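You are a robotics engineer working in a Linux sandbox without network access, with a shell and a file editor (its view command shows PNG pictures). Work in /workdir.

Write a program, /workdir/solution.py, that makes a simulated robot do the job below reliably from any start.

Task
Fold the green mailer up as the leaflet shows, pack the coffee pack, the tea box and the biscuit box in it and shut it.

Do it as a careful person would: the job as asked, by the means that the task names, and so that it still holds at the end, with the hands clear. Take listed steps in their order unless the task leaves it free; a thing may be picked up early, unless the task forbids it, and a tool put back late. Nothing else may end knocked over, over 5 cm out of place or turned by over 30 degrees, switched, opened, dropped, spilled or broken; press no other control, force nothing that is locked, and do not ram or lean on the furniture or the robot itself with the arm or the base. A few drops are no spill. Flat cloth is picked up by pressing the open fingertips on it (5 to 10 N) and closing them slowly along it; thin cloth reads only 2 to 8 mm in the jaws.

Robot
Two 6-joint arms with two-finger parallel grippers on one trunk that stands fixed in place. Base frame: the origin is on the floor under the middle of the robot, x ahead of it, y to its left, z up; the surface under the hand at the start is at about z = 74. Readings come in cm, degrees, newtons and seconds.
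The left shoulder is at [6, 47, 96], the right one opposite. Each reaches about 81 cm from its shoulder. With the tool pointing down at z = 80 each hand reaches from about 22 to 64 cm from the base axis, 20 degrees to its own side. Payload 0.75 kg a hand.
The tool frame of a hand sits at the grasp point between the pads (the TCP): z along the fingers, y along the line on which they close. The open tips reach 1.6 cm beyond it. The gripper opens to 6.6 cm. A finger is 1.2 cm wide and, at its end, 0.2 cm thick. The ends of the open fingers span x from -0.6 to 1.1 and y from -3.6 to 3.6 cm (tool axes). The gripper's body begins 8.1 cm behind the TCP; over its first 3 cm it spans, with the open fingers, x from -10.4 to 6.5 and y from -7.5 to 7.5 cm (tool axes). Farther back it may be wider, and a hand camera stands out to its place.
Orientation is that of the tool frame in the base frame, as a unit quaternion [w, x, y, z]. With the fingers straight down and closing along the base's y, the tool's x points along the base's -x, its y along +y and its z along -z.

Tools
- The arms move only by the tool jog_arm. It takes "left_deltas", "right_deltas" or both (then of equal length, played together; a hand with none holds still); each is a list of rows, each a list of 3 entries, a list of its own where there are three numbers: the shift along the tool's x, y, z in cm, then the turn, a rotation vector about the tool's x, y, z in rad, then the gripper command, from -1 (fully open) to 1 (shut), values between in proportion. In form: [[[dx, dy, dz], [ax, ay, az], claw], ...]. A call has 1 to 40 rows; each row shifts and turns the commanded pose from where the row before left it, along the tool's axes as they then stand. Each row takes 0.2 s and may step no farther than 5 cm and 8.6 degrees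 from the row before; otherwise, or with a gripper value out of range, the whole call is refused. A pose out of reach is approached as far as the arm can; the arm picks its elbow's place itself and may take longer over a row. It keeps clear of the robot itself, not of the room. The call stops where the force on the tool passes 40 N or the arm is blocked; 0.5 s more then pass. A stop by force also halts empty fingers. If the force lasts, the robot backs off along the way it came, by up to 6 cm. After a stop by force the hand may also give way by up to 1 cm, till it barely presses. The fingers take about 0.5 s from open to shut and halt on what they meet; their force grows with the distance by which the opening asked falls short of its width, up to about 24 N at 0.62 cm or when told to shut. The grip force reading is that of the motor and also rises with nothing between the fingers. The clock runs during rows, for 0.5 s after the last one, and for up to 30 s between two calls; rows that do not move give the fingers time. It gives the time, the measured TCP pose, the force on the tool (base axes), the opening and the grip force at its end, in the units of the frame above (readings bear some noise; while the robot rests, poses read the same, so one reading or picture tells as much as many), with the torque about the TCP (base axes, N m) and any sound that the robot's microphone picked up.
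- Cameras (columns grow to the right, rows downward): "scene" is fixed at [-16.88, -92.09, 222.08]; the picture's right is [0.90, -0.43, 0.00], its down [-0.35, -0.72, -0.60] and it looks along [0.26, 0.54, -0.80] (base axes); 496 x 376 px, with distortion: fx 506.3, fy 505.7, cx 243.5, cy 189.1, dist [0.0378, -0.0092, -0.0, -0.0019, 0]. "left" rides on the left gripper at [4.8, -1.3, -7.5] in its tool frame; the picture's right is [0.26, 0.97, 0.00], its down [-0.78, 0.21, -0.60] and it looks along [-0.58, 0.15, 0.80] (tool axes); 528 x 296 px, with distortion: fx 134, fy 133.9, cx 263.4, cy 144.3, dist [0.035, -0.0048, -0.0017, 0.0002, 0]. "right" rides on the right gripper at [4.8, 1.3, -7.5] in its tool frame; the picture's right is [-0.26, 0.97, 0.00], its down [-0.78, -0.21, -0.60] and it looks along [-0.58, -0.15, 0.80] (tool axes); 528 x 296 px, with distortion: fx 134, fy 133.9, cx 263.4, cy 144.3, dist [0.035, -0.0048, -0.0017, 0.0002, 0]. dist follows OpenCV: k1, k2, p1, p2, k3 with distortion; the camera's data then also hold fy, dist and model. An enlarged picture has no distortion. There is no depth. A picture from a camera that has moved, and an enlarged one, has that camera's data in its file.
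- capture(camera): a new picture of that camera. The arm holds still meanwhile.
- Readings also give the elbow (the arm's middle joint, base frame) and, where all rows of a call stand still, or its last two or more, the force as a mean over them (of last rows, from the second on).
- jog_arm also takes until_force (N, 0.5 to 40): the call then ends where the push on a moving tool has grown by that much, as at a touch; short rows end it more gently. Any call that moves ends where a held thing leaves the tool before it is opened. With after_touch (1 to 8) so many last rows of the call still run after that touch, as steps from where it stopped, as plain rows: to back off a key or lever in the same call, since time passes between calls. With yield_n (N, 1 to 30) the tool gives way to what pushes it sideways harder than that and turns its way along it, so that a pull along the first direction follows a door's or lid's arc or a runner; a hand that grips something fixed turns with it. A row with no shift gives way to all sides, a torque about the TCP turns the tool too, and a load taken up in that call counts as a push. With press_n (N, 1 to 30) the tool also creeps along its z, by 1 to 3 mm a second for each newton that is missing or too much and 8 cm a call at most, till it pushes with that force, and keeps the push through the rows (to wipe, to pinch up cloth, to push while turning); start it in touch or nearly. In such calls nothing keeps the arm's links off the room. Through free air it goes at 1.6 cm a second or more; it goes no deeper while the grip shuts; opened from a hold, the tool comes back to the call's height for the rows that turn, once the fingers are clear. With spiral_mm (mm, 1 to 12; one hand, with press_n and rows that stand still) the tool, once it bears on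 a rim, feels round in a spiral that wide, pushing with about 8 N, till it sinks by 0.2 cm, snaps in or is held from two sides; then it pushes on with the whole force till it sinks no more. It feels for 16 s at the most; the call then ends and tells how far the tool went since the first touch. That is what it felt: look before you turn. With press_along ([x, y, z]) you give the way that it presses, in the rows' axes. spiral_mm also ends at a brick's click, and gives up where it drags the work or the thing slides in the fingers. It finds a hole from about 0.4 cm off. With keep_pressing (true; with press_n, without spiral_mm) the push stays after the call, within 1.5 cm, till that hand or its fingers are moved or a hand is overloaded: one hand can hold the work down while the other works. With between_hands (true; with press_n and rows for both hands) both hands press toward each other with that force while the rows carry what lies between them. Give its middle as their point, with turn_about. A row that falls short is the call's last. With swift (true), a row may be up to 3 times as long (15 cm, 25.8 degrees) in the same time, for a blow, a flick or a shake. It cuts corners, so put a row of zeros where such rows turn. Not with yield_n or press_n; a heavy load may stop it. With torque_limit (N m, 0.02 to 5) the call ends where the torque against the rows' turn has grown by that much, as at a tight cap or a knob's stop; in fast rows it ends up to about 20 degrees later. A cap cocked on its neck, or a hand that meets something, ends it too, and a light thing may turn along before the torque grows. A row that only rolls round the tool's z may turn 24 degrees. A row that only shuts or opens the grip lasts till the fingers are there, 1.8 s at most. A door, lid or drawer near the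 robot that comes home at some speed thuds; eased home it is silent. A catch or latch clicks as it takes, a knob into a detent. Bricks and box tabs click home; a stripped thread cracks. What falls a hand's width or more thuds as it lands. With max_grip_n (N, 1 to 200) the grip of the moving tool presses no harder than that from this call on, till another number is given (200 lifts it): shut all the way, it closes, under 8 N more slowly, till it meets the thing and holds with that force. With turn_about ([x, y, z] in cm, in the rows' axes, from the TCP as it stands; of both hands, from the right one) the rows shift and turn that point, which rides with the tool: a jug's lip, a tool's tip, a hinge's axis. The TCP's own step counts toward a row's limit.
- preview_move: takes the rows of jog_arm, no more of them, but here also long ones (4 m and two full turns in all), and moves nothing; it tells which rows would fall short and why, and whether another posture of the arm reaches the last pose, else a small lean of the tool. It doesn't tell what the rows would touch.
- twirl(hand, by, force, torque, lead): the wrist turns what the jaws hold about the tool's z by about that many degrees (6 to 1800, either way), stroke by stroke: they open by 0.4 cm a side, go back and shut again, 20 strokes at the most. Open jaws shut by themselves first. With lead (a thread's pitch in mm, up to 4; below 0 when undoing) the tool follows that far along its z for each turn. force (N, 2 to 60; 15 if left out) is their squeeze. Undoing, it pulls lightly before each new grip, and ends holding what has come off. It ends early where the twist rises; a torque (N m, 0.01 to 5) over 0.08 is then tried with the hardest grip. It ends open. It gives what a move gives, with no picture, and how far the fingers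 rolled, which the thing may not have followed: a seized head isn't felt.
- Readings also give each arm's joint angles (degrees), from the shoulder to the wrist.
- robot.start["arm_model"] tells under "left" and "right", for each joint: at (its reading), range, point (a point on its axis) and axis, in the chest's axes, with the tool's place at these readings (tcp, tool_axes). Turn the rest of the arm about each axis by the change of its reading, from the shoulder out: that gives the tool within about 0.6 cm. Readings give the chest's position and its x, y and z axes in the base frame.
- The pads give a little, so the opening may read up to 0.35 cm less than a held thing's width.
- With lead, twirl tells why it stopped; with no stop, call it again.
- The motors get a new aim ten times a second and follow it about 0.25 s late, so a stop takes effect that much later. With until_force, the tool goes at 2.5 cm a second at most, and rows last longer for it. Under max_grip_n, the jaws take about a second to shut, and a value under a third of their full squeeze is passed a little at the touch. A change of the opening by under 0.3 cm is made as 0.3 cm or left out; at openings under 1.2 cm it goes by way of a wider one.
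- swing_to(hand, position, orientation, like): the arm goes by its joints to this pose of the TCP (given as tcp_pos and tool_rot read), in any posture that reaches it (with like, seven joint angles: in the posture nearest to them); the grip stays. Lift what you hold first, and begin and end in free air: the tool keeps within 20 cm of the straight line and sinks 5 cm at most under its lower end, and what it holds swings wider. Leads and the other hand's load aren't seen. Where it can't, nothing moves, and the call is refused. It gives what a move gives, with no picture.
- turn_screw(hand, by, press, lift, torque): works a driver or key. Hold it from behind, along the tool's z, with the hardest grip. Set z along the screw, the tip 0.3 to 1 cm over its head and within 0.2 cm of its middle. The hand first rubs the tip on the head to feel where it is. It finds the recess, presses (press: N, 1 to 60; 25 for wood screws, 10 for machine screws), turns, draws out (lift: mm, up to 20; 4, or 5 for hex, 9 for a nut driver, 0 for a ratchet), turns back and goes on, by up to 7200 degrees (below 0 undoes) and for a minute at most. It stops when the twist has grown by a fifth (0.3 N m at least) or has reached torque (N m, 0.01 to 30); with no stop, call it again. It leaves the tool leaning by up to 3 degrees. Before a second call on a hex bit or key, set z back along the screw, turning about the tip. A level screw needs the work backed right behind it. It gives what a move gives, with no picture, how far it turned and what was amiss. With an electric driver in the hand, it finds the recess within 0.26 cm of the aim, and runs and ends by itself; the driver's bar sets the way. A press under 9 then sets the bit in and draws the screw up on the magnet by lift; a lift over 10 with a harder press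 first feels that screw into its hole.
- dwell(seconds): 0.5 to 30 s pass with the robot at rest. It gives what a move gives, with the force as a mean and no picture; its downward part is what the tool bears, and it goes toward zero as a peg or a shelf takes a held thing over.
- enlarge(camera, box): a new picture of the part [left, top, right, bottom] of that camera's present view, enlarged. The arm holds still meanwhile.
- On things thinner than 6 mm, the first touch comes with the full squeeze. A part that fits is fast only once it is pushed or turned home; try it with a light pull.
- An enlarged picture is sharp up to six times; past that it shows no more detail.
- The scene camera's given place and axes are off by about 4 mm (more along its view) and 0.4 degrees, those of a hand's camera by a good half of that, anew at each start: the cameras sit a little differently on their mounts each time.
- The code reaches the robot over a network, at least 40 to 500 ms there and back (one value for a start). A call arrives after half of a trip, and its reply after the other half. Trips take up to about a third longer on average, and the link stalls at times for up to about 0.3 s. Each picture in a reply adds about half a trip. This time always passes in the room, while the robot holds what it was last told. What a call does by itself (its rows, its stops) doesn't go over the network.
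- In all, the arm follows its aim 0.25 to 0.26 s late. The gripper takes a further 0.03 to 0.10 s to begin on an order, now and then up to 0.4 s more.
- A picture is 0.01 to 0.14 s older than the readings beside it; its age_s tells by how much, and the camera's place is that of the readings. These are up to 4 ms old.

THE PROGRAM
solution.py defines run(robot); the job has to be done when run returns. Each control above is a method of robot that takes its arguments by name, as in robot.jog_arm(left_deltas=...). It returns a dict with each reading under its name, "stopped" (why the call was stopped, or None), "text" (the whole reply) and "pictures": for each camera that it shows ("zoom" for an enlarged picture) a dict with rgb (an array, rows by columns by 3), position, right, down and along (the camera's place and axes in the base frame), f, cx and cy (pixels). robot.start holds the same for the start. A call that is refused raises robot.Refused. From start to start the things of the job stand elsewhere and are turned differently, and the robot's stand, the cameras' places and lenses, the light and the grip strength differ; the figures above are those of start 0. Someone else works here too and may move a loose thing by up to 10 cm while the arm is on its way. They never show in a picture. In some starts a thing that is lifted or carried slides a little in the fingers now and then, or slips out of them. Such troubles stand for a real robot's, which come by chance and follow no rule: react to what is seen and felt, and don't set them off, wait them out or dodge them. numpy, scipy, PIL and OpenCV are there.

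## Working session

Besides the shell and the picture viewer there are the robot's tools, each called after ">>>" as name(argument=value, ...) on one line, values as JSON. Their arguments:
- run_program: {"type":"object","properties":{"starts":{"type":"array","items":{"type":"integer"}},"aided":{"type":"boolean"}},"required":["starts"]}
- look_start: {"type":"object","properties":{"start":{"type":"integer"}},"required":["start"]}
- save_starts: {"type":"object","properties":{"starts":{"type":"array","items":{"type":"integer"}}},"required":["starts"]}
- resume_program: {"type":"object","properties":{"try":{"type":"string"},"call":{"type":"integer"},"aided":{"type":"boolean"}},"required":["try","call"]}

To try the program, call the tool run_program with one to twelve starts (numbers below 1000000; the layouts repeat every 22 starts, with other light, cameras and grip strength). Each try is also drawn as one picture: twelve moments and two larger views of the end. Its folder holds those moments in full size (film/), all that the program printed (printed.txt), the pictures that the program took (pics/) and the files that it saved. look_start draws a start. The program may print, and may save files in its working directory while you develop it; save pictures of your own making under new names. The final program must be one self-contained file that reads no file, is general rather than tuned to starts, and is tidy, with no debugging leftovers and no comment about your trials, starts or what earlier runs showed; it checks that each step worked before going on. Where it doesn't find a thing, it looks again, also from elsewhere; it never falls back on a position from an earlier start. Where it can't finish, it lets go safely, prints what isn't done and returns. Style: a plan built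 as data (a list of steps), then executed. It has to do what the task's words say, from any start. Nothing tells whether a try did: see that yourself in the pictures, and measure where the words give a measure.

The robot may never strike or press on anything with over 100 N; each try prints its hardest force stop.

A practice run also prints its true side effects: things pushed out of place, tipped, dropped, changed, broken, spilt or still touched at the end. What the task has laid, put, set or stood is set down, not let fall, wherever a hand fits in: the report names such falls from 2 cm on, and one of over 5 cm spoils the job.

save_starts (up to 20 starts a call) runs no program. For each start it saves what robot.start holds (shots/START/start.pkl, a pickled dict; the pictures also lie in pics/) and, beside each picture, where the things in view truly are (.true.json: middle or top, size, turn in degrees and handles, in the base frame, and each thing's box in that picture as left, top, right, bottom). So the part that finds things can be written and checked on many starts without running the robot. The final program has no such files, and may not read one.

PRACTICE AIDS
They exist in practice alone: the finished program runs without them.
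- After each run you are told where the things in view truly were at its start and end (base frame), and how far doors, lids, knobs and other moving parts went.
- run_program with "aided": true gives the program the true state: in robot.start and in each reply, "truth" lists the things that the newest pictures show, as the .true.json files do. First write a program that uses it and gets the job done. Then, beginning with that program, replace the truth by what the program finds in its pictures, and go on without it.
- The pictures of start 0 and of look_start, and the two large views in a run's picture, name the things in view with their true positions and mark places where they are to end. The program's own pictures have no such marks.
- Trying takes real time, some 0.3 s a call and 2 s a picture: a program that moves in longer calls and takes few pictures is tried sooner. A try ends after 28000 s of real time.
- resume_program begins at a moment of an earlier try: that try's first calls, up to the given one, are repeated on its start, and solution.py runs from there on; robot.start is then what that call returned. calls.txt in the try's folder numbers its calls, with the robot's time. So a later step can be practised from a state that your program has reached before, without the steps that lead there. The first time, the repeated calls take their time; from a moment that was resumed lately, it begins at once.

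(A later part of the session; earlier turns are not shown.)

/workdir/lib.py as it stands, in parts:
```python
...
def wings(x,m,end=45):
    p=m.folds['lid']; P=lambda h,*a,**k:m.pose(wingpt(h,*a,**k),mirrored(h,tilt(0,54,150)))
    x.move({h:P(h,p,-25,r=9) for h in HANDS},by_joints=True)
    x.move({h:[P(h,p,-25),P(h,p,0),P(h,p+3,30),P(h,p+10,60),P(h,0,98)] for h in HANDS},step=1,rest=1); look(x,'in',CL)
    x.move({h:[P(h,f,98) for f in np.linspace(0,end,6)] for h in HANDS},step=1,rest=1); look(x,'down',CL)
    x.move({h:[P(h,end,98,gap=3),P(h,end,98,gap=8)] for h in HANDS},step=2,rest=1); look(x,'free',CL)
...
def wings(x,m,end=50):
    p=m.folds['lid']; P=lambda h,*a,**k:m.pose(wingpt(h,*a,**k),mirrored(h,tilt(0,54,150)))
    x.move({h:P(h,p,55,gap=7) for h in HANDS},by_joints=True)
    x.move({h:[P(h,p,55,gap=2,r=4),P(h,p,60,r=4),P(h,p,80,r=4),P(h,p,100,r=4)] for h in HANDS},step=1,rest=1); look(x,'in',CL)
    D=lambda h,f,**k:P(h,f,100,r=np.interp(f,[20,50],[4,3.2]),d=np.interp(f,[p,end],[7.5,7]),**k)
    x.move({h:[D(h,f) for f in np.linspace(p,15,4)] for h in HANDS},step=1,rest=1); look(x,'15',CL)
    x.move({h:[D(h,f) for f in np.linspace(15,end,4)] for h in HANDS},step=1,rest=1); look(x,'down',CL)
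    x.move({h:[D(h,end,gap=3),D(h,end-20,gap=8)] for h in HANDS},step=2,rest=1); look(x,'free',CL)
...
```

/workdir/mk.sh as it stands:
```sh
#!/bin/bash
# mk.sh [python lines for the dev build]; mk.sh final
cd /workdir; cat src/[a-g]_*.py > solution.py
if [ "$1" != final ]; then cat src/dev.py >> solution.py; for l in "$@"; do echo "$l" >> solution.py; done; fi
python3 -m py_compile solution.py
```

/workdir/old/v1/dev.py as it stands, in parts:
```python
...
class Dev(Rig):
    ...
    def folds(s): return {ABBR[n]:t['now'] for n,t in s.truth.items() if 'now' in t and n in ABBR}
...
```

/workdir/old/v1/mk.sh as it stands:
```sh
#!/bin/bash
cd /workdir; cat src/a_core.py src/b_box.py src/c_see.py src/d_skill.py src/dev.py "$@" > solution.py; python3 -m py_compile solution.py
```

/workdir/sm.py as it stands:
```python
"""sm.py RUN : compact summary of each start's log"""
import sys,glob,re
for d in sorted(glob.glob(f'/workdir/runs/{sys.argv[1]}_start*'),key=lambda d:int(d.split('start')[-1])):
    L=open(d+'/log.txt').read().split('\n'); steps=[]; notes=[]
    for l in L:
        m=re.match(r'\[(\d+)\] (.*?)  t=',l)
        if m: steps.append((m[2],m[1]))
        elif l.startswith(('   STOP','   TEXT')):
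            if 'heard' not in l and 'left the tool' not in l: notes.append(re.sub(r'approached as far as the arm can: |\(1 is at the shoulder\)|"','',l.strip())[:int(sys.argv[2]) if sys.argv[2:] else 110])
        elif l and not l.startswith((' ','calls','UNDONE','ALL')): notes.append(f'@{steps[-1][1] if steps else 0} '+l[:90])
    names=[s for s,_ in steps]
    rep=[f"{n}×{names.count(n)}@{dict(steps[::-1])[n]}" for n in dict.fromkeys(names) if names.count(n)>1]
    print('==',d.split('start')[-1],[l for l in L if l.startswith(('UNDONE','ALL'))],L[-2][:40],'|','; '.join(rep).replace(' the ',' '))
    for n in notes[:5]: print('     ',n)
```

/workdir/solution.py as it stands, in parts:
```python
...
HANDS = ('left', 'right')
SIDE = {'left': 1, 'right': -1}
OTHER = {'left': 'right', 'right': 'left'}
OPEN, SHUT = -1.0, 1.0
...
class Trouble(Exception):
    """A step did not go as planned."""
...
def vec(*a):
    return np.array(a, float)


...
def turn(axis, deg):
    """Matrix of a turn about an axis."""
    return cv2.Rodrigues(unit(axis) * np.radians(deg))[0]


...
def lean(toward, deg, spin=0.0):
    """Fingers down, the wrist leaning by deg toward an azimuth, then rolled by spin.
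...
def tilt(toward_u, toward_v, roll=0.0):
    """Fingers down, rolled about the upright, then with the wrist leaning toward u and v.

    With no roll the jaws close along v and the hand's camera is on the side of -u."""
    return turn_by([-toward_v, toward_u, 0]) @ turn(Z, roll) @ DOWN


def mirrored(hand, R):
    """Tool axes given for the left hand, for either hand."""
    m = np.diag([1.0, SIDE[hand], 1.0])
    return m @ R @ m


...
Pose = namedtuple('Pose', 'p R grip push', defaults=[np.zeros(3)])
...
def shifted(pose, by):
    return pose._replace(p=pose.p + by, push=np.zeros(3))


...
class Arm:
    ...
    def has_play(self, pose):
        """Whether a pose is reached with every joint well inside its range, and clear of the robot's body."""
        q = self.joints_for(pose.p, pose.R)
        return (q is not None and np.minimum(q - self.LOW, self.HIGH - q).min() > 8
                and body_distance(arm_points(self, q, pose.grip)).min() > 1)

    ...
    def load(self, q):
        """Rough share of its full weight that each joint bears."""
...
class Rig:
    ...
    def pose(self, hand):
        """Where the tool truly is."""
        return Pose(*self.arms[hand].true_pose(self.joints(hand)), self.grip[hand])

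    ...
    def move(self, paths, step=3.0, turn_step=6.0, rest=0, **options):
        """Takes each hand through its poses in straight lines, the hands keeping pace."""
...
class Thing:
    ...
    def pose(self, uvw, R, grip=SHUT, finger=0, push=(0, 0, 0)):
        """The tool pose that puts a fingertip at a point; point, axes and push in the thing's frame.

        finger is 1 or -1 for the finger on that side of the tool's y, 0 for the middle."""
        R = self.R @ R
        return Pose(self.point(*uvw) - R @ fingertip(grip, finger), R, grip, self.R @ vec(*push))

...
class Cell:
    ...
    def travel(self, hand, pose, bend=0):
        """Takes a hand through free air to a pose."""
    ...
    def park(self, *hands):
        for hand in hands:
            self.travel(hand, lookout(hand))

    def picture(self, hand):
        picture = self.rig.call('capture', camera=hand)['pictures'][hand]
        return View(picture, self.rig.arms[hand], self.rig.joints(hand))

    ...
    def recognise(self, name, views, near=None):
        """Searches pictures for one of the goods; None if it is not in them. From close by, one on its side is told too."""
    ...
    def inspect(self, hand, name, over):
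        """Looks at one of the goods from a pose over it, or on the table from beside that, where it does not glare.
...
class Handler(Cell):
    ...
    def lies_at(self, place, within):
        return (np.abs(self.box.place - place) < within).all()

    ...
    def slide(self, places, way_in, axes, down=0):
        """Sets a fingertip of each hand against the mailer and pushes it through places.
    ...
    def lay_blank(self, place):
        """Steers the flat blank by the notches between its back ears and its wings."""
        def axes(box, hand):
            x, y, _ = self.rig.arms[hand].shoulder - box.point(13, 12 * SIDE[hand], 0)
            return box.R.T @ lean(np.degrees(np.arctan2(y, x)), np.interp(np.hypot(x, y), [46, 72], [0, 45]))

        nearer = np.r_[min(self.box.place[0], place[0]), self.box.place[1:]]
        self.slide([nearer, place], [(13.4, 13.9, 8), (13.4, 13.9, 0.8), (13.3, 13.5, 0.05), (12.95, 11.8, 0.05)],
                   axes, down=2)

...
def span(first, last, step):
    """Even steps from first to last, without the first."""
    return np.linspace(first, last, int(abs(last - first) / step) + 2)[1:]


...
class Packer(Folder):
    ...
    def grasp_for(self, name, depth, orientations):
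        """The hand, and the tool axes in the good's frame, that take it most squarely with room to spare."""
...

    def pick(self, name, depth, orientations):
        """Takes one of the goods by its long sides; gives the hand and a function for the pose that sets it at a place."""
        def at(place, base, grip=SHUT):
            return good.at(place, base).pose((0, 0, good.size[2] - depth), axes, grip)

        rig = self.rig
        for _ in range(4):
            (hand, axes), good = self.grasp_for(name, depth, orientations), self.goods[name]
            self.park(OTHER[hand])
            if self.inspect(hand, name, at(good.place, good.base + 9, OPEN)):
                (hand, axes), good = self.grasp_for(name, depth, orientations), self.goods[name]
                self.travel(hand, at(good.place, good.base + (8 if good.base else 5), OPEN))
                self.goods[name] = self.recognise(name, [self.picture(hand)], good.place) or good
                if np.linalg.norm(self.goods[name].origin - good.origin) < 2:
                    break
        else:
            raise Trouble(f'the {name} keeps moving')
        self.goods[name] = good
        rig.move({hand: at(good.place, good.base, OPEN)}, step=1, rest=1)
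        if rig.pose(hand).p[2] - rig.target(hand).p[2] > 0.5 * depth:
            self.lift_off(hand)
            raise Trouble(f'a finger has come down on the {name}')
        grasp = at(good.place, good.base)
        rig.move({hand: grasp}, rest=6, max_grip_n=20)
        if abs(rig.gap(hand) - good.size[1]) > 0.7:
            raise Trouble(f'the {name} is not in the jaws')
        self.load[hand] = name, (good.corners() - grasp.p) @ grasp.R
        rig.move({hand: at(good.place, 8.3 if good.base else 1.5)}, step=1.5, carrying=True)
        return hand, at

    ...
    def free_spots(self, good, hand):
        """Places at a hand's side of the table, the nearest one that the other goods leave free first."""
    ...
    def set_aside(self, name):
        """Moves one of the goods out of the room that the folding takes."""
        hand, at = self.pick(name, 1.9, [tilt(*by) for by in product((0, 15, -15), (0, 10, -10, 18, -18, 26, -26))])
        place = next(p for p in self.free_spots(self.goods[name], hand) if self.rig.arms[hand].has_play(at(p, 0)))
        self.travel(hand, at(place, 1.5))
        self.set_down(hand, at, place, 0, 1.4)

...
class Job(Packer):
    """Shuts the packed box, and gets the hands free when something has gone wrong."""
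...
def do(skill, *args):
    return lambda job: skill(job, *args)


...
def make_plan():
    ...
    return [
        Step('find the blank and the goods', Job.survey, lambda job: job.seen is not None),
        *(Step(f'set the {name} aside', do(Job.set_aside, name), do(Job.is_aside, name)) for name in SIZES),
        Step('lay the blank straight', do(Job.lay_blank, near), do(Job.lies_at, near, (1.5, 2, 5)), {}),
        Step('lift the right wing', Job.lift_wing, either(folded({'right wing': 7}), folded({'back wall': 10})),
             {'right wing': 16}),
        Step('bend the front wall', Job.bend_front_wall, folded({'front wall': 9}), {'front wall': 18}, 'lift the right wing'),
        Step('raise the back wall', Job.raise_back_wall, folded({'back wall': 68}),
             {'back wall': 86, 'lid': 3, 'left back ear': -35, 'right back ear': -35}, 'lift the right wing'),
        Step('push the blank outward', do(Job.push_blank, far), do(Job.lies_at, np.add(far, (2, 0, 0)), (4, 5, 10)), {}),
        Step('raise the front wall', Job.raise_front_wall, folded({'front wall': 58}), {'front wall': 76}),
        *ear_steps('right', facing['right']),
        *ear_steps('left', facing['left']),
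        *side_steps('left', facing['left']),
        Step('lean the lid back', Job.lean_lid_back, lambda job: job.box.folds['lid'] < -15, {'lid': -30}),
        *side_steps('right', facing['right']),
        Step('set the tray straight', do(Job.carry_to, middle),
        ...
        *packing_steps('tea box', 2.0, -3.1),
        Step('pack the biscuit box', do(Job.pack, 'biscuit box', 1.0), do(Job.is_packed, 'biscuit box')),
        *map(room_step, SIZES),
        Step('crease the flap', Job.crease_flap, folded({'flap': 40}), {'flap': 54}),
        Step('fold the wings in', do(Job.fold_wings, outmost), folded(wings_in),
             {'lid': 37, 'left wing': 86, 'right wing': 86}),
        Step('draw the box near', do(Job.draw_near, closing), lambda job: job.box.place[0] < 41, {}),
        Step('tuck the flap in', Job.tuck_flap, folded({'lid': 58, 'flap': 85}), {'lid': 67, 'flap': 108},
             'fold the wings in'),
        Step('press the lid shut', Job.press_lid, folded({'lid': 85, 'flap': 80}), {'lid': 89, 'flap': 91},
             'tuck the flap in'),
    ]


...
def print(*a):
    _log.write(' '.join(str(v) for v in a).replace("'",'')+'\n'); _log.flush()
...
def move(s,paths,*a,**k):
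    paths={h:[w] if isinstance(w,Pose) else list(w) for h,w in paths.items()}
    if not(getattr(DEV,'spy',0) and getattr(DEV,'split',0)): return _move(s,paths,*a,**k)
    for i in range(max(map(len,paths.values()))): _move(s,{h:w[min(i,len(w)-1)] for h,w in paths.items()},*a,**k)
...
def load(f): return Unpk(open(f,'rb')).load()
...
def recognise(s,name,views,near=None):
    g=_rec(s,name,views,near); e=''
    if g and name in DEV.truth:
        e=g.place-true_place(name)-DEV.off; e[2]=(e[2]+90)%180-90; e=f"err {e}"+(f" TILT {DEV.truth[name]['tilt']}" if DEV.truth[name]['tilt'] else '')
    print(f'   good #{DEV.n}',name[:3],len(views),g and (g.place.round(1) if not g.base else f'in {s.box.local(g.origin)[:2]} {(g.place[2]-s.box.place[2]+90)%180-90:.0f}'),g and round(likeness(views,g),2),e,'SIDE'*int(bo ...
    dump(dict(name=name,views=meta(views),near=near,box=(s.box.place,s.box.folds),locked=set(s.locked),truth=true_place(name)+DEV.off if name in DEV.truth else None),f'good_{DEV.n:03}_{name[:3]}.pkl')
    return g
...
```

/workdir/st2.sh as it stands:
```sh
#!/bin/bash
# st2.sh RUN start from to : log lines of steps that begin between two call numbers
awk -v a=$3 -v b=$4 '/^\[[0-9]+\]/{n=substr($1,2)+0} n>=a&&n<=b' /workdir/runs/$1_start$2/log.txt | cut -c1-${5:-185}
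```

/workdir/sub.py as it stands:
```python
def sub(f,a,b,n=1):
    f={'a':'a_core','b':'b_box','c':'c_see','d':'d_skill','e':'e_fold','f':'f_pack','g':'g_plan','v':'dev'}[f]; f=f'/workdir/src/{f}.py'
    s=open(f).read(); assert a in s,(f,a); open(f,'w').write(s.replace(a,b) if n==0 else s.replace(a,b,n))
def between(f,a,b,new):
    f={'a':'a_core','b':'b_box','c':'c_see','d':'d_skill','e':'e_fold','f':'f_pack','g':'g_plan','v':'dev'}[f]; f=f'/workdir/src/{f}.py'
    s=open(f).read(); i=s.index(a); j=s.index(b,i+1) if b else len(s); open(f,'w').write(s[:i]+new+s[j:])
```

```bash
cd /workdir && grep -h "left the tool\|slipped" runs/07[5-9]*/log.txt runs/08*/log.txt | sed 's/[0-9]\+/N/g' | sort | uniq -c; grep -c . runs/081*/printed.txt; cat runs/081_start13/printed.txt | head; ./st2.sh 081 13 60 175 170
```

```text
     13    STOP N stopped in row N (left hand): the held thing left the tool; the commanded pose 
     15    STOP N stopped in row N (left hand): the held thing left the tool; the commanded pose i
     13    STOP N stopped in row N (right hand): the held thing left the tool; the commanded pose
     13    STOP N stopped in row N (right hand): the held thing left the tool; the commanded pose 
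runs/081_start10/printed.txt:0
runs/081_start11/printed.txt:0
runs/081_start12/printed.txt:0
runs/081_start13/printed.txt:0
runs/081_start14/printed.txt:0
runs/081_start15/printed.txt:0
runs/081_start16/printed.txt:0
runs/081_start9/printed.txt:0
[67] set the biscuit box aside  t=147
   good #72 bis 2 [ 35.2 -34.3  34.1] 1.0 err [-0.09  0.17 -0.25] 
   good #74 bis 1 [ 35.1 -34.3  33.5] 1.0 err [-0.15  0.17 -0.85] 
   good #89 bis 2 [ 35.8 -39.2   1. ] 1.0 err [-0.09  0.1  -0.35] 
[89] set the coffee pack aside  t=185
   good #94 cof 2 [ 22.   33.8 277.2] 0.99 err [-0.01  0.12 -1.15] 
   good #96 cof 1 [ 22.2  34.  276.6] 0.98 err [ 0.2   0.27 -1.75] 
set the coffee pack aside: the coffee pack is not in the jaws
   look #109 [26.2  1.9 -5.7]  err [ 0.02 -0.   -0.02] [0.99, 1.0, 1.0, 0.99, 0.95] 
[109] set the coffee pack aside  t=222
   good #114 cof 2 [ 22.3  34.  277.2] 0.98 err [ 0.04  0.17 -1.15] 
   good #116 cof 1 [ 22.5  34.  277.2] 0.99 err [ 0.29  0.17 -1.15] 
   good #127 cof 1 [30.5 39.   0. ] 1.0 err [ 0.22  0.11 -0.35] 
[127] lay the blank straight  t=259
   look #143 [29.5  0.5 -0.3]  err [ 0.04  0.06 -0.64] [0.99, 0.99, 1.0, 0.99, 0.98] 
[143] lay the blank straight  t=287
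   off #149 r tip [ 14.06 -13.12  -0.13] d [-0.97  1.05 -0.18] F [-1.  9.  8.] gap 0.0
   look #159 [30.1  0.1 -1.8]  err [ 0.07  0.1  -0.19] [0.99, 0.99, 1.0, 0.99, 0.98] 
[159] lay the blank straight  t=316
   look #175 [30.7 -0.6 -1.2]  err [ 0.05  0.01 -0.5 ] [0.99, 0.99, 1.0, 0.99, 0.98] 
[175] lift the right wing  t=346
   look #197 [30.7 -0.5 -0.9]  err [-0.    0.05 -0.27] [0.99, 1.0, 1.0, 0.99, 0.98]  RW=20
```

```bash
cd /workdir && for r in runs/080_* runs/081_*; do echo -n "${r:5} "; awk '/ cal /{match($0,/\] \[[^]]*\]/); printf "%s ", substr($0,RSTART+2,RLENGTH-2)} /^\[/{on=($0~/lay the blank/)} on&&/look #/{match($0,/\[[^]]*\]/); printf "-> %s ", substr($0,RSTART,RLENGTH)} END{print ""}' $r/log.txt; done; python3 sm.py 081 | cut -c1-400
```

```text
080_start2 [ 29.73   2.79 -27.81] -> [31.2 -0.4 -2.5] 
080_start3 [23.67  0.47  5.03] -> [31.2 -0.7 -2.2] 
080_start4 [29.62  0.09  4.91] -> [31.2 -0.4 -2.3] 
080_start6 [31.9   2.26  5.38] -> [31.2 -0.6 -1.5] 
080_start7 [ 27.49   7.02 -11.  ] -> [30.6 -0.  -4.9] 
080_start8 [30.33  6.55 19.26] -> [32.9  0.9  0.7] -> [31.4 -0.6 -2.3] 
081_start10 [28.93 -3.71 30.59] -> [31.5 -1.6  0.3] 
081_start11 [ 30.97   1.25 -10.87] -> [30.9 -0.3 -2.5] 
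081_start12 [ 29.14   3.27 -20.26] -> [31.  -0.2 -3.2] 
081_start13 [26.14  1.89 -5.65] -> [29.5  0.5 -0.3] -> [30.1  0.1 -1.8] -> [30.7 -0.6 -1.2] 
081_start14 [23.03  2.14  3.5 ] -> [31.2 -0.2 -3.6] 
081_start15 [30.01  1.67  1.16] -> [30.6  0.  -4.5] -> [30.9 -0.2 -3. ] 
081_start16 [34.43  9.23  8.46] -> [31.1 -0.3 -3.7] 
081_start9 [ 32.12   9.14 -26.49] -> [30.8 -0.2 -3.4] 
== 9 ['UNDONE pack the coffee pack'] calls 532 pics 187 real 1211 cpu 174 | pack coffee pack×4@395
      @395 pack the coffee pack: the coffee pack keeps moving
      @427 pack the coffee pack: the coffee pack keeps moving
      @459 pack the coffee pack: the coffee pack keeps moving
      @493 pack the coffee pack: the coffee pack keeps moving
== 10 ['ALL DONE'] calls 643 pics 188 real 1588 cpu 201 | 
== 11 ['ALL DONE'] calls 686 pics 205 real 1691 cpu 210 | lift right wing×2@119; leave room for a wing beside tea box×2@522
      TEXT 166 [left hand out of reach, row 10 (row 10: the arm would meet the robots body; short by 0.5 cm and 1.0 
      TEXT 458 [left hand out of reach, row 1 (row 1: the arm cant take that pose from this posture; short by 0.0 cm
== 12 ['ALL DONE'] calls 655 pics 194 real 1554 cpu 206 | leave room for a wing beside coffee pack×2@508
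== 13 ['ALL DONE'] calls 681 pics 203 real 1719 cpu 209 | set coffee pack aside×2@89; lay blank straight×3@127
      @89 set the coffee pack aside: the coffee pack is not in the jaws
== 14 ['ALL DONE'] calls 634 pics 181 real 1626 cpu 199 | 
== 15 ['ALL DONE'] calls 660 pics 195 real 1710 cpu 205 | lay blank straight×2@109
== 16 ['ALL DONE'] calls 629 pics 183 real 1630 cpu 198 | lift right wing×2@103
      TEXT 573 [right hand out of reach, row 12 (row 12: the arm cant take that pose from this posture; short by 0.3
```

```bash
cd /workdir && for r in runs/080_* runs/081_*; do echo "${r:5} $(awk '/^\[/{s=$2" "$4; if($0~/pack the|push the (co|te)|leave room/) printf "| %s ", substr($2,1,2) (($2=="leave")?substr($9,1,1):substr($4,1,1))} /good #.* in /{match($0,/in \[[^]]*\] [-0-9]*/); printf "%s%s ", substr($3,1,1), substr($0,RSTART+3,RLENGTH-3)} ' $r/log.txt | sed 's/  */ /g; s/\[ /[/g; s/ \]/]/g')"; done
```

```text
080_start2 
080_start3 | pat t[0.91 3.25] -2 | put t[1.11 6.1] 0 | pab b[1.14 -3.29] 0 b[1.38 -6.29] 0 | pac c[0.26 0.] 0 t[1.11 6.16] 0 b[1.38 -6.54] 0 c[0.26 0.] 0 | leb t[1. 6.33] -1 b[1.3 -6.28] 1 c[0.24 -0.02] 2 
080_start4 | pat t[1. 3.71] 0 | put t[1.31 6.05] 0 | pab b[1.09 -3.16] 0 b[1.24 -6.01] 0 | pac c[0.75 0.22] -1 t[1.12 6.3] 0 b[1.3 -6.32] 0 c[0.75 0.22] -1 
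080_start6 | pat t[0.29 3.65] -1 | put t[0.53 6.11] -1 | pab b[0.51 -4.04] 0 b[0.37 -5.98] 0 | pac c[0.45 -0.09] 1 t[0.38 6.11] 1 b[0.52 -6.29] 0 c[0.45 -0.09] 0 
080_start7 | pat t[0.54 3.55] -2 | put t[0.61 6.06] -1 | pab b[0.69 -3.25] 1 b[0.87 -6.] 0 | pac c[0.21 0.21] -2 t[0.61 6.06] -1 b[0.87 -6.25] 0 c[0.21 0.21] -2 
080_start8 | pat t[0.35 3.4] 2 | put t[0.54 5.89] -0 | pab b[0.6 -3.16] 1 b[0.71 -6.16] 1 | pac c[0. -0.21] -1 t[0.45 5.89] 0 b[0.77 -6.41] -1 c[0. -0.21] -1 
081_start10 | pac c[0.51 3.05] 2 | puc c[0.72 5.86] -1 | pat t[0.51 -3.25] 1 | put t[0.63 -6.37] 1 | pab b[0.57 -0.32] 0 t[0.78 -6.56] 1 b[0.51 -0.32] 0 c[0.73 6.26] 0 | let t[0.84 -5.99] 1 b[0.5 -0.41] -1 c[0.7 6.23] -3 | lec t[0.75 -6.1] 1 b[0.41 -0.53] 1 c[0.55 5.9] -1 
081_start11 | pac c[0.41 4.15] -1 | puc c[0.49 6.] -1 | pat t[0.6 -2.89] 0 | put t[0.67 -6.04] 0 | pab b[0.41 -0.34] 0 t[0.76 -6.7] 1 b[0.41 -0.28] 0 c[0.49 6.25] 0 | let t[0.72 -6.48] 1 b[0.26 -0.25] 1 c[0.43 6.28] 0 | let t[0.74 -6.31] 1 b[0.29 -0.27] 1 c[0.4 6.26] 1 | lec t[0.79 -6.39] 1 b[0.27 -0.35] 1 c[0.28 6.09] 1 
081_start12 | pac c[0.75 3.24] -1 | puc c[0.96 5.99] -1 | pat t[0.57 -2.95] 0 | put t[0.6 -6.16] 2 | pab b[0.35 -0.1] -2 t[0.6 -6.41] 2 b[0.35 -0.16] -2 c[0.96 6.5] -2 | let t[0.66 -6.05] 1 b[0.41 -0.1] -1 c[0.87 6.51] -4 | lec t[0.68 -6.22] 1 b[0.42 -0.11] -0 c[0.82 6.19] -1 | lec t[0.65 -6.16] 1 b[0.33 -0.17] -0 c[0.93 6.13] -1 
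081_start13 | pac c[0.76 3.7] 0 | puc c[0.94 5.95] -2 | pat t[0.75 -3.35] 1 | put t[0.86 -6.01] 1 | pab b[0.35 -0.2] -2 t[0.8 -6.26] 1 b[0.35 -0.2] -2 c[0.95 6.55] 2 | lec t[0.81 -6.36] 1 b[0.31 -0.18] -1 c[0.83 6.16] -1 
081_start14 | pac c[0.51 3.3] 0 | puc c[0.58 5.9] -2 | pat t[0.66 -3.35] 0 | put t[0.79 -6.16] 2 | pab b[0.35 -0.48] -2 t[0.79 -6.67] 2 b[0.29 -0.42] -2 c[0.44 6.15] 0 | let t[1.11 -5.88] 3 b[0.26 -0.47] -2 c[0.55 6.1] 2 
081_start15 | pac c[0.26 3.55] 2 | puc c[0.39 5.89] -1 | pat t[0.35 -2.95] 1 | put t[0.43 -6.01] 0 | pab b[0.51 -0.2] 0 t[0.49 -6.55] 0 b[0.57 -0.19] 0 c[0.39 6.7] -2 | let t[0.53 -6.06] 1 b[0.46 -0.2] 0 c[0.43 6.5] 2 | lec t[0.65 -6.15] -1 b[0.52 -0.36] 1 c[0.39 6.06] -1 
081_start16 | pac c[0.45 3.45] 0 | puc c[0.67 5.85] -1 | pat t[0.41 -3.35] 1 | put t[0.53 -5.95] 1 | pab b[0.41 -0.35] 0 t[0.68 -6.29] -0 b[0.35 -0.35] 0 c[0.73 6.36] 1 | lec t[0.63 -6.45] 1 b[0.29 -0.45] 2 c[0.59 6.06] -0 
081_start9 | pac | pac | pac | pac 
```

```bash
cd /workdir && cat src/b_box.py; ./mk.sh final; python3 - <<'E'
import ast,re,collections
s=open('/workdir/solution.py').read(); t=ast.parse(s)
words=collections.Counter(re.findall(r'\w+',s))
names=[n.name for n in ast.walk(t) if isinstance(n,(ast.FunctionDef,ast.ClassDef))]+[x.id for n in ast.walk(t) if isinstance(n,ast.Assign) for y in n.targets for x in ast.walk(y) if isinstance(x,ast.Name)]+[n.attr for n in ast.walk(t) if isinstance(n,ast.Attribute) and isinstance(n.ctx,ast.Store)]
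print('once:',[n for n in set(names) if words[n]<2])
print('long:',[(i+1,len(l)) for i,l in enumerate(s.split('\n')) if len(l)>120])
E
```

```text
# ---------------------------------------------------------------- the mailer

CARD = 0.3
Panel = namedtuple('Panel', 'parent pivot axis outline')


def blank_panels():
    """The panels of the flat blank, each with the crease on which it hangs."""
    def both(half):
        return np.array(half + [(u, -v) for u, v in half[::-1]])

    notch = [(-12.45 + 1.07 * cos(a), 1.07 * sin(a)) for a in (15, 45, 70, 90)]
    corner = [(27.75 + 2.3 * sin(a), 6.45 + 2.3 * cos(a)) for a in (0, 22, 45, 68, 90)]
    ear = np.array([(6.45, 10.02), (6.47, 15.33), (6.87, 15.7), (10.65, 15.7), (11.95, 13.2), (12.13, 10.02)])
    wing = np.array([(12.65, 9.25), (12.82, 10.08), (13.25, 10.92), (14.02, 11.92), (14.8, 12.58),
                     (16.12, 13.58), (17.7, 14.55), (21.87, 14.55), (23.72, 9.25)])
    outer = np.array([(-6.28, 10.3), (-6.28, 16.65), (6.28, 16.65), (6.28, 10.3)])
    top = np.array([(-5.85, 16.65), (-5.83, 17.32), (5.83, 17.32), (5.85, 16.65)])
    inner = np.array([(-5.83, 17.32), (-5.58, 23.42), (5.58, 23.42), (5.83, 17.32)])
    panels = {
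        'floor': Panel(None, None, None, both([(-6.15, 10.3), (6.15, 10.3)])),
        'front wall': Panel('floor', (-6.15, 0), Y, both(notch + [(-12.45, 10.02), (-6.15, 10.02)])),
        'back wall': Panel('floor', (6.15, 0), -Y, both([(6.15, 10.02), (12.45, 10.02)])),
        'lid': Panel('back wall', (12.45, 0), -Y, both([(12.45, 9.25), (24.42, 9.25)])),
        'flap': Panel('lid', (24.42, 0), -Y, both([(24.42, 8.75)] + corner)),
    }
    for side, s in SIDE.items():
        panels[side + ' front ear'] = Panel('front wall', (0, s * 10.0), s * X, ear * (-1, s))
        panels[side + ' back ear'] = Panel('back wall', (0, s * 10.0), s * X, ear * (1, s))
        panels[side + ' wing'] = Panel('lid', (0, s * 9.18), s * X, wing * (1, s))
        panels[side + ' outer wall'] = Panel('floor', (0, s * 10.32), s * X, outer * (1, s))
        panels[side + ' wall top'] = Panel(side + ' outer wall', (0, s * 16.62), s * X, top * (1, s))
        panels[side + ' inner wall'] = Panel(side + ' wall top', (0, s * 17.32), s * X, inner * (1, s))
    return panels


PANELS = blank_panels()
FOLDS = [name for name in PANELS if name != 'floor' and 'top' not in name]  # a wall's top bends as its inner wall does
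HULLS = {name: ConvexHull(panel.outline).equations for name, panel in PANELS.items()}


class Thing:
    """Something that lies at a place: x, y and the turn of its u axis."""

    def __init__(self, place, height=TABLE):
        self.place = np.array(place, float)
        self.origin, self.R = vec(place[0], place[1], height), turn(Z, place[2])

    def point(self, *uvw):
        return self.origin + self.R @ vec(*uvw)

    def local(self, p):
        return (p - self.origin) @ self.R

    def pose(self, uvw, R, grip=SHUT, finger=0, push=(0, 0, 0)):
        """The tool pose that puts a fingertip at a point; point, axes and push in the thing's frame.

        finger is 1 or -1 for the finger on that side of the tool's y, 0 for the middle."""
        R = self.R @ R
        return Pose(self.point(*uvw) - R @ fingertip(grip, finger), R, grip, self.R @ vec(*push))

    def on_the_way(self, place, count):
        """The thing at so many even steps of its way to a place."""
        return [self.at(p) for p in np.linspace(self.place, place, count + 1)[1:]]


class Mailer(Thing):
    """Where the mailer lies and how far each of its creases is folded."""

    name, base = 'mailer', 0.0

    def __init__(self, place, folds=None):
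        super().__init__(place)
        self.folds = {**dict.fromkeys(FOLDS, 0.0), **(folds or {})}
        self.frames = {'floor': (self.R, self.origin)}
        for name, panel in list(PANELS.items())[1:]:
            R = turn(panel.axis, self.folds[name.replace('wall top', 'inner wall')])
            pivot = vec(*panel.pivot, CARD / 2)
            R0, t0 = self.frames[panel.parent]
            self.frames[name] = R0 @ R, t0 + R0 @ (pivot - R @ pivot)

    def at(self, place):
        return Mailer(place, self.folds)

    def but(self, folds):
        return Mailer(self.place, {**self.folds, **folds})

    def spot(self, panel, u, v, inward=0.0):
        """Where a point of the flat blank has got to, in the box frame."""
        R, t = self.frames[panel]
        return self.local(t + R @ vec(u, v, CARD / 2 + inward))

    def axes(self, panel):
        """How a panel has turned, in the box frame."""
        return self.R.T @ self.frames[panel][0]

    def faces(self):
        return [t + PANELS[name].outline @ R[:, :2].T + R[:, 2] * CARD / 2 for name, (R, t) in self.frames.items()]

    def distance(self, points):
        """How far each point is from the nearest panel."""
        nearest = np.inf
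        for name, (R, t) in self.frames.items():
            p, hull = (points - t) @ R, HULLS[name]
            beside = np.maximum((p[:, :2] @ hull[:, :2].T + hull[:, 2]).max(1), 0)
            nearest = np.minimum(nearest, np.hypot(beside, p[:, 2] - CARD / 2))
        return nearest


SIZES = {'tea box': (8.5, 5.0, 3.0), 'biscuit box': (9.0, 4.8, 2.6), 'coffee pack': (8.8, 5.2, 3.2)}


class Good(Thing):
    """One of the goods, with its length along u; base is the height of its bottom over the table."""

    def __init__(self, name, place, base=0.0, size=None):
        super().__init__(place, TABLE + base)
        self.name, self.base, self.size = name, base, vec(*(SIZES[name] if size is None else size))

    def at(self, place, base=None):
        return Good(self.name, place, self.base if base is None else base, self.size)

    def corners(self):
        return self.origin + (np.array(list(product((-0.5, 0.5), (-0.5, 0.5), (0, 1)))) * self.size) @ self.R.T

    def faces(self):
        return [self.corners()]

    def distance(self, points):
        beyond = np.abs(self.local(points) - Z * self.size / 2) - self.size / 2
        return np.linalg.norm(np.maximum(beyond, 0), axis=1)


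# ---------------------------------------------------------------- room to move

def hand_points(grip):
    """Points on the hull of a hand, in its tool frame."""
    half = jaw_gap(grip) / 2
    finger = [(0.2, 0.1, 1.6), *product((-1.3, 1.2), (0, 1.3), [-1]), *product((-2.3, 1.6), (0, 2.6), [-3.5]),
              *product((-2.9, 2.6), (0, 2.6), [-6])]
    return np.array([(x, s * (half + y), z) for x, y, z in finger for s in (1, -1)]
                    + list(product((-1.8, 1.8), np.linspace(-7.5, 7.5, 7), (-8.1, -10.3)))
                    + list(product((4, 6.5), (-2.5, 0, 2.5), (-7.3, -9.7)))
                    + list(product((-11.4, -8.5, -5.5), (-2.2, 2.2), (-8.4, -12)))
                    + list(product((-2.6, 2.6), (-2.6, 2.6), (-13, -16, -19, -22))))


def arm_points(arm, q, grip):
    """Points on the hull of a hand and its forearm, in the base frame."""
    p, R = arm.true_pose(q)
    elbow, wrist = arm.links(q + arm.errors[:6])[:2]
    forearm = np.linspace(wrist, elbow, 8)[:, None] + 3.2 * np.vstack([np.eye(3), -np.eye(3)])
    return np.vstack([p + hand_points(grip) @ R.T, forearm.reshape(-1, 3)])


def body_distance(points):
    """How far each point is from the robot's base plate and from the feet of its arms."""
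    x, y, z = points.T
    plate = np.hypot(np.maximum(x - 17.2, 0), np.maximum(z - 84.2, 0)) + np.minimum(np.maximum(x - 17.2, z - 84.2), 0)
    foot = np.linalg.norm([x - 6, np.abs(y) - 47, np.maximum(z - 99, 0)], axis=0) - np.interp(z, (89, 95), (10.8, 7.6))
    return np.minimum(plate, foot)


def room_distance(points):
    """How far each point is from the robot's body, the table, the leaflet and the side wall."""
    x, y, z = points.T
    leaflet = 0.83 * (62 + 0.68 * (z - TABLE) - x)
    return np.minimum.reduce([body_distance(points), z - TABLE, leaflet, 60 - y])
once: []
long: [(1168, 123), (1212, 122), (1250, 125), (1326, 122), (1334, 125), (1411, 123), (1486, 123), (1683, 129), (1776, 123), (1800, 127), (1803, 121), (1874, 121)]
```

```bash
cd /workdir && python3 - <<'E'
import glob,json,collections
S=collections.defaultdict(set)
for f in glob.glob('shots/*/pics/*scene.true.json')+glob.glob('shots/*/*scene.true.json'):
    d=json.load(open(f)); d=d if isinstance(d,list) else d.get('things',d)
    for t in d:
        if 'size' in t and 'mailer ' not in t['name']: S[t['name']].add(tuple(t['size']))
print(len(glob.glob('shots/*')),dict(S))
from sub import *
# lay_blank
sub('d','''        """Steers the flat blank by the notches between its back ears and its wings."""
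''','''        """Steers the flat blank by the notches between its back ears and its wings.

        It trails the fingertips, so a small correction is overdone."""
''')
sub('d','''        nearer = np.r_[min(''','''        if self.lies_at(place, (4, 4, 8)):
            place = place + (place - self.box.place) / 2
        nearer = np.r_[min(''')
sub('f',"rig.move({hand: grasp}, rest=6, max_grip_n=20)","rig.move({hand: grasp}, rest=9, max_grip_n=20)")
between('f','    def pick(self','        rig.move({hand: at(good.place, good.base, OPEN)}, step=1, rest=1)','''    def hover(self, name, depth, orientations):
        """Brings an open hand over one of the goods, and follows it if it is moved; gives the hand and its axes."""
        def over(height):
            return good.pose((0, 0, good.size[2] - depth + height), axes, OPEN)

        earlier = np.inf
        for _ in range(4):
            (hand, axes), good = self.grasp_for(name, depth, orientations), self.goods[name]
            self.park(OTHER[hand])
            if self.inspect(hand, name, over(9)):
                (hand, axes), good = self.grasp_for(name, depth, orientations), self.goods[name]
                self.travel(hand, over(8 if good.base else 5))
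                latest = self.recognise(name, [self.picture(hand)], good.place) or good
                if np.linalg.norm(latest.origin - good.origin) < 2 or np.linalg.norm(earlier - good.origin) < 1:
                    return hand, axes
                self.goods[name], earlier = latest, good.origin
        raise Trouble(f'the {name} keeps moving')

    def pick(self, name, depth, orientations):
        """Takes one of the goods by its long sides; gives the hand, and a function for its pose at a place."""
        def at(place, base, grip=SHUT):
            return good.at(place, base).pose((0, 0, good.size[2] - depth), axes, grip)

        hand, axes = self.hover(name, depth, orientations)
        rig, good = self.rig, self.goods[name]
''')
sub('f','''        hand, at = self.pick(name, 1.9, [tilt(*by) for by in product((0, 15, -15), (0, 10, -10, 18, -18, 26, -26))])
        place = next(p for p in self.free_spots(self.goods[name], hand) if self.rig.arms[hand].has_play(at(p, 0)))
''','''        hand, at = self.pick(name, 1.9, [tilt(*by) for by in product((0, 15, -15), (0, 10, -10, 18, -18, 26, -26))])
        place = min(self.free_spots(self.goods[name], hand), key=lambda p: not self.rig.arms[hand].has_play(at(p, 0)))
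''')
E
./mk.sh final; awk 'length>120{print NR": "$0}' solution.py
```

```text
20 {'green mailer': {(20.6, 12.3, 0.3)}, 'coffee pack': {(5.2, 8.8, 3.2)}, 'tea box': {(5.0, 8.5, 3.0)}, 'biscuit box': {(4.8, 9.0, 2.6)}, 'long wide pane': {(10.0, 5.8, 1.0)}}
1172:         self.slide([place], [(-7.8, 17.3, 8), (-7.8, 17.3, 1.2), (-7.6, 16.5, 0.6), (-7.4, 16.4, 0.1), (-6.9, 16.4, 0.05)],
1216:         self.rig.move({self.holder: Pose(foot + R @ (pose.p - foot), R @ pose.R, pose.grip)}, step=1, turn_step=4, rest=1)
1254:         """Turns the right wing up a little by pressing a fingertip against its edge, so that a finger gets under the lid."""
1330:             v, behind = np.interp(angle, [50, 110], [7.5, 2.8]), np.interp(angle, [0, 10, 90, 100], [-0.1, 0.1, 0.1, 0.2])
1338:         rig.move({'right': [at(0, 6), at(10, 5.7), at(25, 5.4), at(40, 5.2), *map(at, span(40, 140, 12))]}, step=0.7, rest=1)
1415:             return self.box.pose((-2, side * 9.7, w), mirrored(hand, turn(Y, -15) @ lean(90, 0, 180)), push=(0, 0, -force))
1694:         rig.move({h: [shifted(out[h], vec(0, 6 * SIDE[h], 0)), shifted(out[h], vec(2, 12 * SIDE[h], 8))] for h in HANDS}, step=2)
1787:                  lambda job: inner in job.locked and job.box.folds[outer] > 80, upright, f'curl the {hand} side', upright)]
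1811:         Step('bend the front wall', Job.bend_front_wall, folded({'front wall': 9}), {'front wall': 18}, 'lift the right wing'),
1814:         Step('push the blank outward', do(Job.push_blank, far), do(Job.lies_at, np.add(far, (2, 0, 0)), (4, 5, 10)), {}),
1885:     print('Not done: ' + '; '.join(step.name for step in undone) if undone else 'The mailer is folded, packed and shut.')
```

```bash
cd /workdir && python3 - <<'E'
from sub import *
sub('d','''        self.slide([place], [(-7.8, 17.3, 8), (-7.8, 17.3, 1.2), (-7.6, 16.5, 0.6), (-7.4, 16.4, 0.1), (-6.9, 16.4, 0.05)],
                   lambda box, hand: turn(Y, 17) @ mirrored(hand, lean(90, 25, -90)), down=2)
''','''        way_in = [(-7.8, 17.3, 8), (-7.8, 17.3, 1.2), (-7.6, 16.5, 0.6), (-7.4, 16.4, 0.1), (-6.9, 16.4, 0.05)]
        self.slide([place], way_in, lambda box, hand: turn(Y, 17) @ mirrored(hand, lean(90, 25, -90)), down=2)
''')
sub('d','''        self.rig.move({self.holder: Pose(foot + R @ (pose.p - foot), R @ pose.R, pose.grip)}, step=1, turn_step=4, rest=1)
''','''        tipped = Pose(foot + R @ (pose.p - foot), R @ pose.R, pose.grip)
        self.rig.move({self.holder: tipped}, step=1, turn_step=4, rest=1)
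''')
sub('e','''"""Turns the right wing up a little by pressing a fingertip against its edge, so that a finger gets under the lid."""''','''"""Turns the right wing up a little with a fingertip against its edge, so that a finger gets under the lid."""''')
sub('e','''            v, behind = np.interp(angle, [50, 110], [7.5, 2.8]), np.interp(angle, [0, 10, 90, 100], [-0.1, 0.1, 0.1, 0.2])
''','''            v = np.interp(angle, [50, 110], [7.5, 2.8])
            behind = np.interp(angle, [0, 10, 90, 100], [-0.1, 0.1, 0.1, 0.2])
''')
sub('e','''        rig.move({'right': [at(0, 6), at(10, 5.7), at(25, 5.4), at(40, 5.2), *map(at, span(40, 140, 12))]}, step=0.7, rest=1)
''','''        scoop = [at(0, 6), at(10, 5.7), at(25, 5.4), at(40, 5.2)]
        rig.move({'right': [*scoop, *map(at, span(40, 140, 12))]}, step=0.7, rest=1)
''')
sub('e','''            return self.box.pose((-2, side * 9.7, w), mirrored(hand, turn(Y, -15) @ lean(90, 0, 180)), push=(0, 0, -force))
''','''            axes = mirrored(hand, turn(Y, -15) @ lean(90, 0, 180))
            return self.box.pose((-2, side * 9.7, w), axes, push=(0, 0, -force))
''')
sub('f','''        rig.move({h: [shifted(out[h], vec(0, 6 * SIDE[h], 0)), shifted(out[h], vec(2, 12 * SIDE[h], 8))] for h in HANDS}, step=2)
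''','''        away = [vec(0, 6, 0), vec(2, 12, 8)]
        rig.move({h: [shifted(out[h], by * (1, SIDE[h], 1)) for by in away] for h in HANDS}, step=2)
''')
sub('g','''                 lambda job: inner in job.locked and job.box.folds[outer] > 80, upright, f'curl the {hand} side', upright)]''','''                 lambda job: inner in job.locked and job.box.folds[outer] > 80, upright,
                 needs=f'curl the {hand} side', locks=upright)]''')
sub('g','''{'front wall': 18}, 'lift the right wing'),''','''{'front wall': 18},
             needs='lift the right wing'),''')
sub('g','''-35}, 'lift the right wing'),''','''-35}, needs='lift the right wing'),''')
sub('g',"""             'fold the wings in'),""","""             needs='fold the wings in'),""")
sub('g',"""             'tuck the flap in'),""","""             needs='tuck the flap in'),""")
sub('g','''do(Job.lies_at, np.add(far, (2, 0, 0)), (4, 5, 10)), {}),''','''do(Job.lies_at, far + 2 * X, (4, 5, 10)), {}),''')
sub('g','''    print('Not done: ' + '; '.join(step.name for step in undone) if undone else 'The mailer is folded, packed and shut.')''','''    if undone:
        print('Not done: ' + '; '.join(step.name for step in undone))
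    else:
        print('The mailer is folded, packed and shut.')''')
E
./mk.sh final; awk 'length>120{print NR": "$0}' solution.py; timeout 500 python3 dry.py 5 | tail -8; ./mk.sh "TRIES=4"
```

```text
push the tea box to its wall     6 clamp 0.0 jump 6.5 q5 47.4 lim 14.2 room 3.1 other 29.1 body 13.5
pack the biscuit box             15 clamp 0.0 jump 10.6 q5 39.1 lim 12.7 room 3.1 other 32.0 body 8.3
crease the flap                  24 clamp 0.0 jump 9.3 q5 28.5 lim 13.9 room 3.3 other 15.2 body 8.2
fold the wings in                21 clamp 0.0 jump 12.7 q5 5.7 lim 11.9 room 3.4 other 2.4 body 3.7
draw the box near                9 clamp 0.0 jump 10.5 q5 35.5 lim 5.0 room 1.0 other 17.0 body 12.9
tuck the flap in                 11 clamp 0.0 jump 10.5 q5 37.4 lim 10.4 room 3.4 other 4.1 body 6.0
press the lid shut               9 clamp 0.0 jump 10.5 q5 47.7 lim 26.0 room 4.9 other 31.1 body 3.7
[] 383
```

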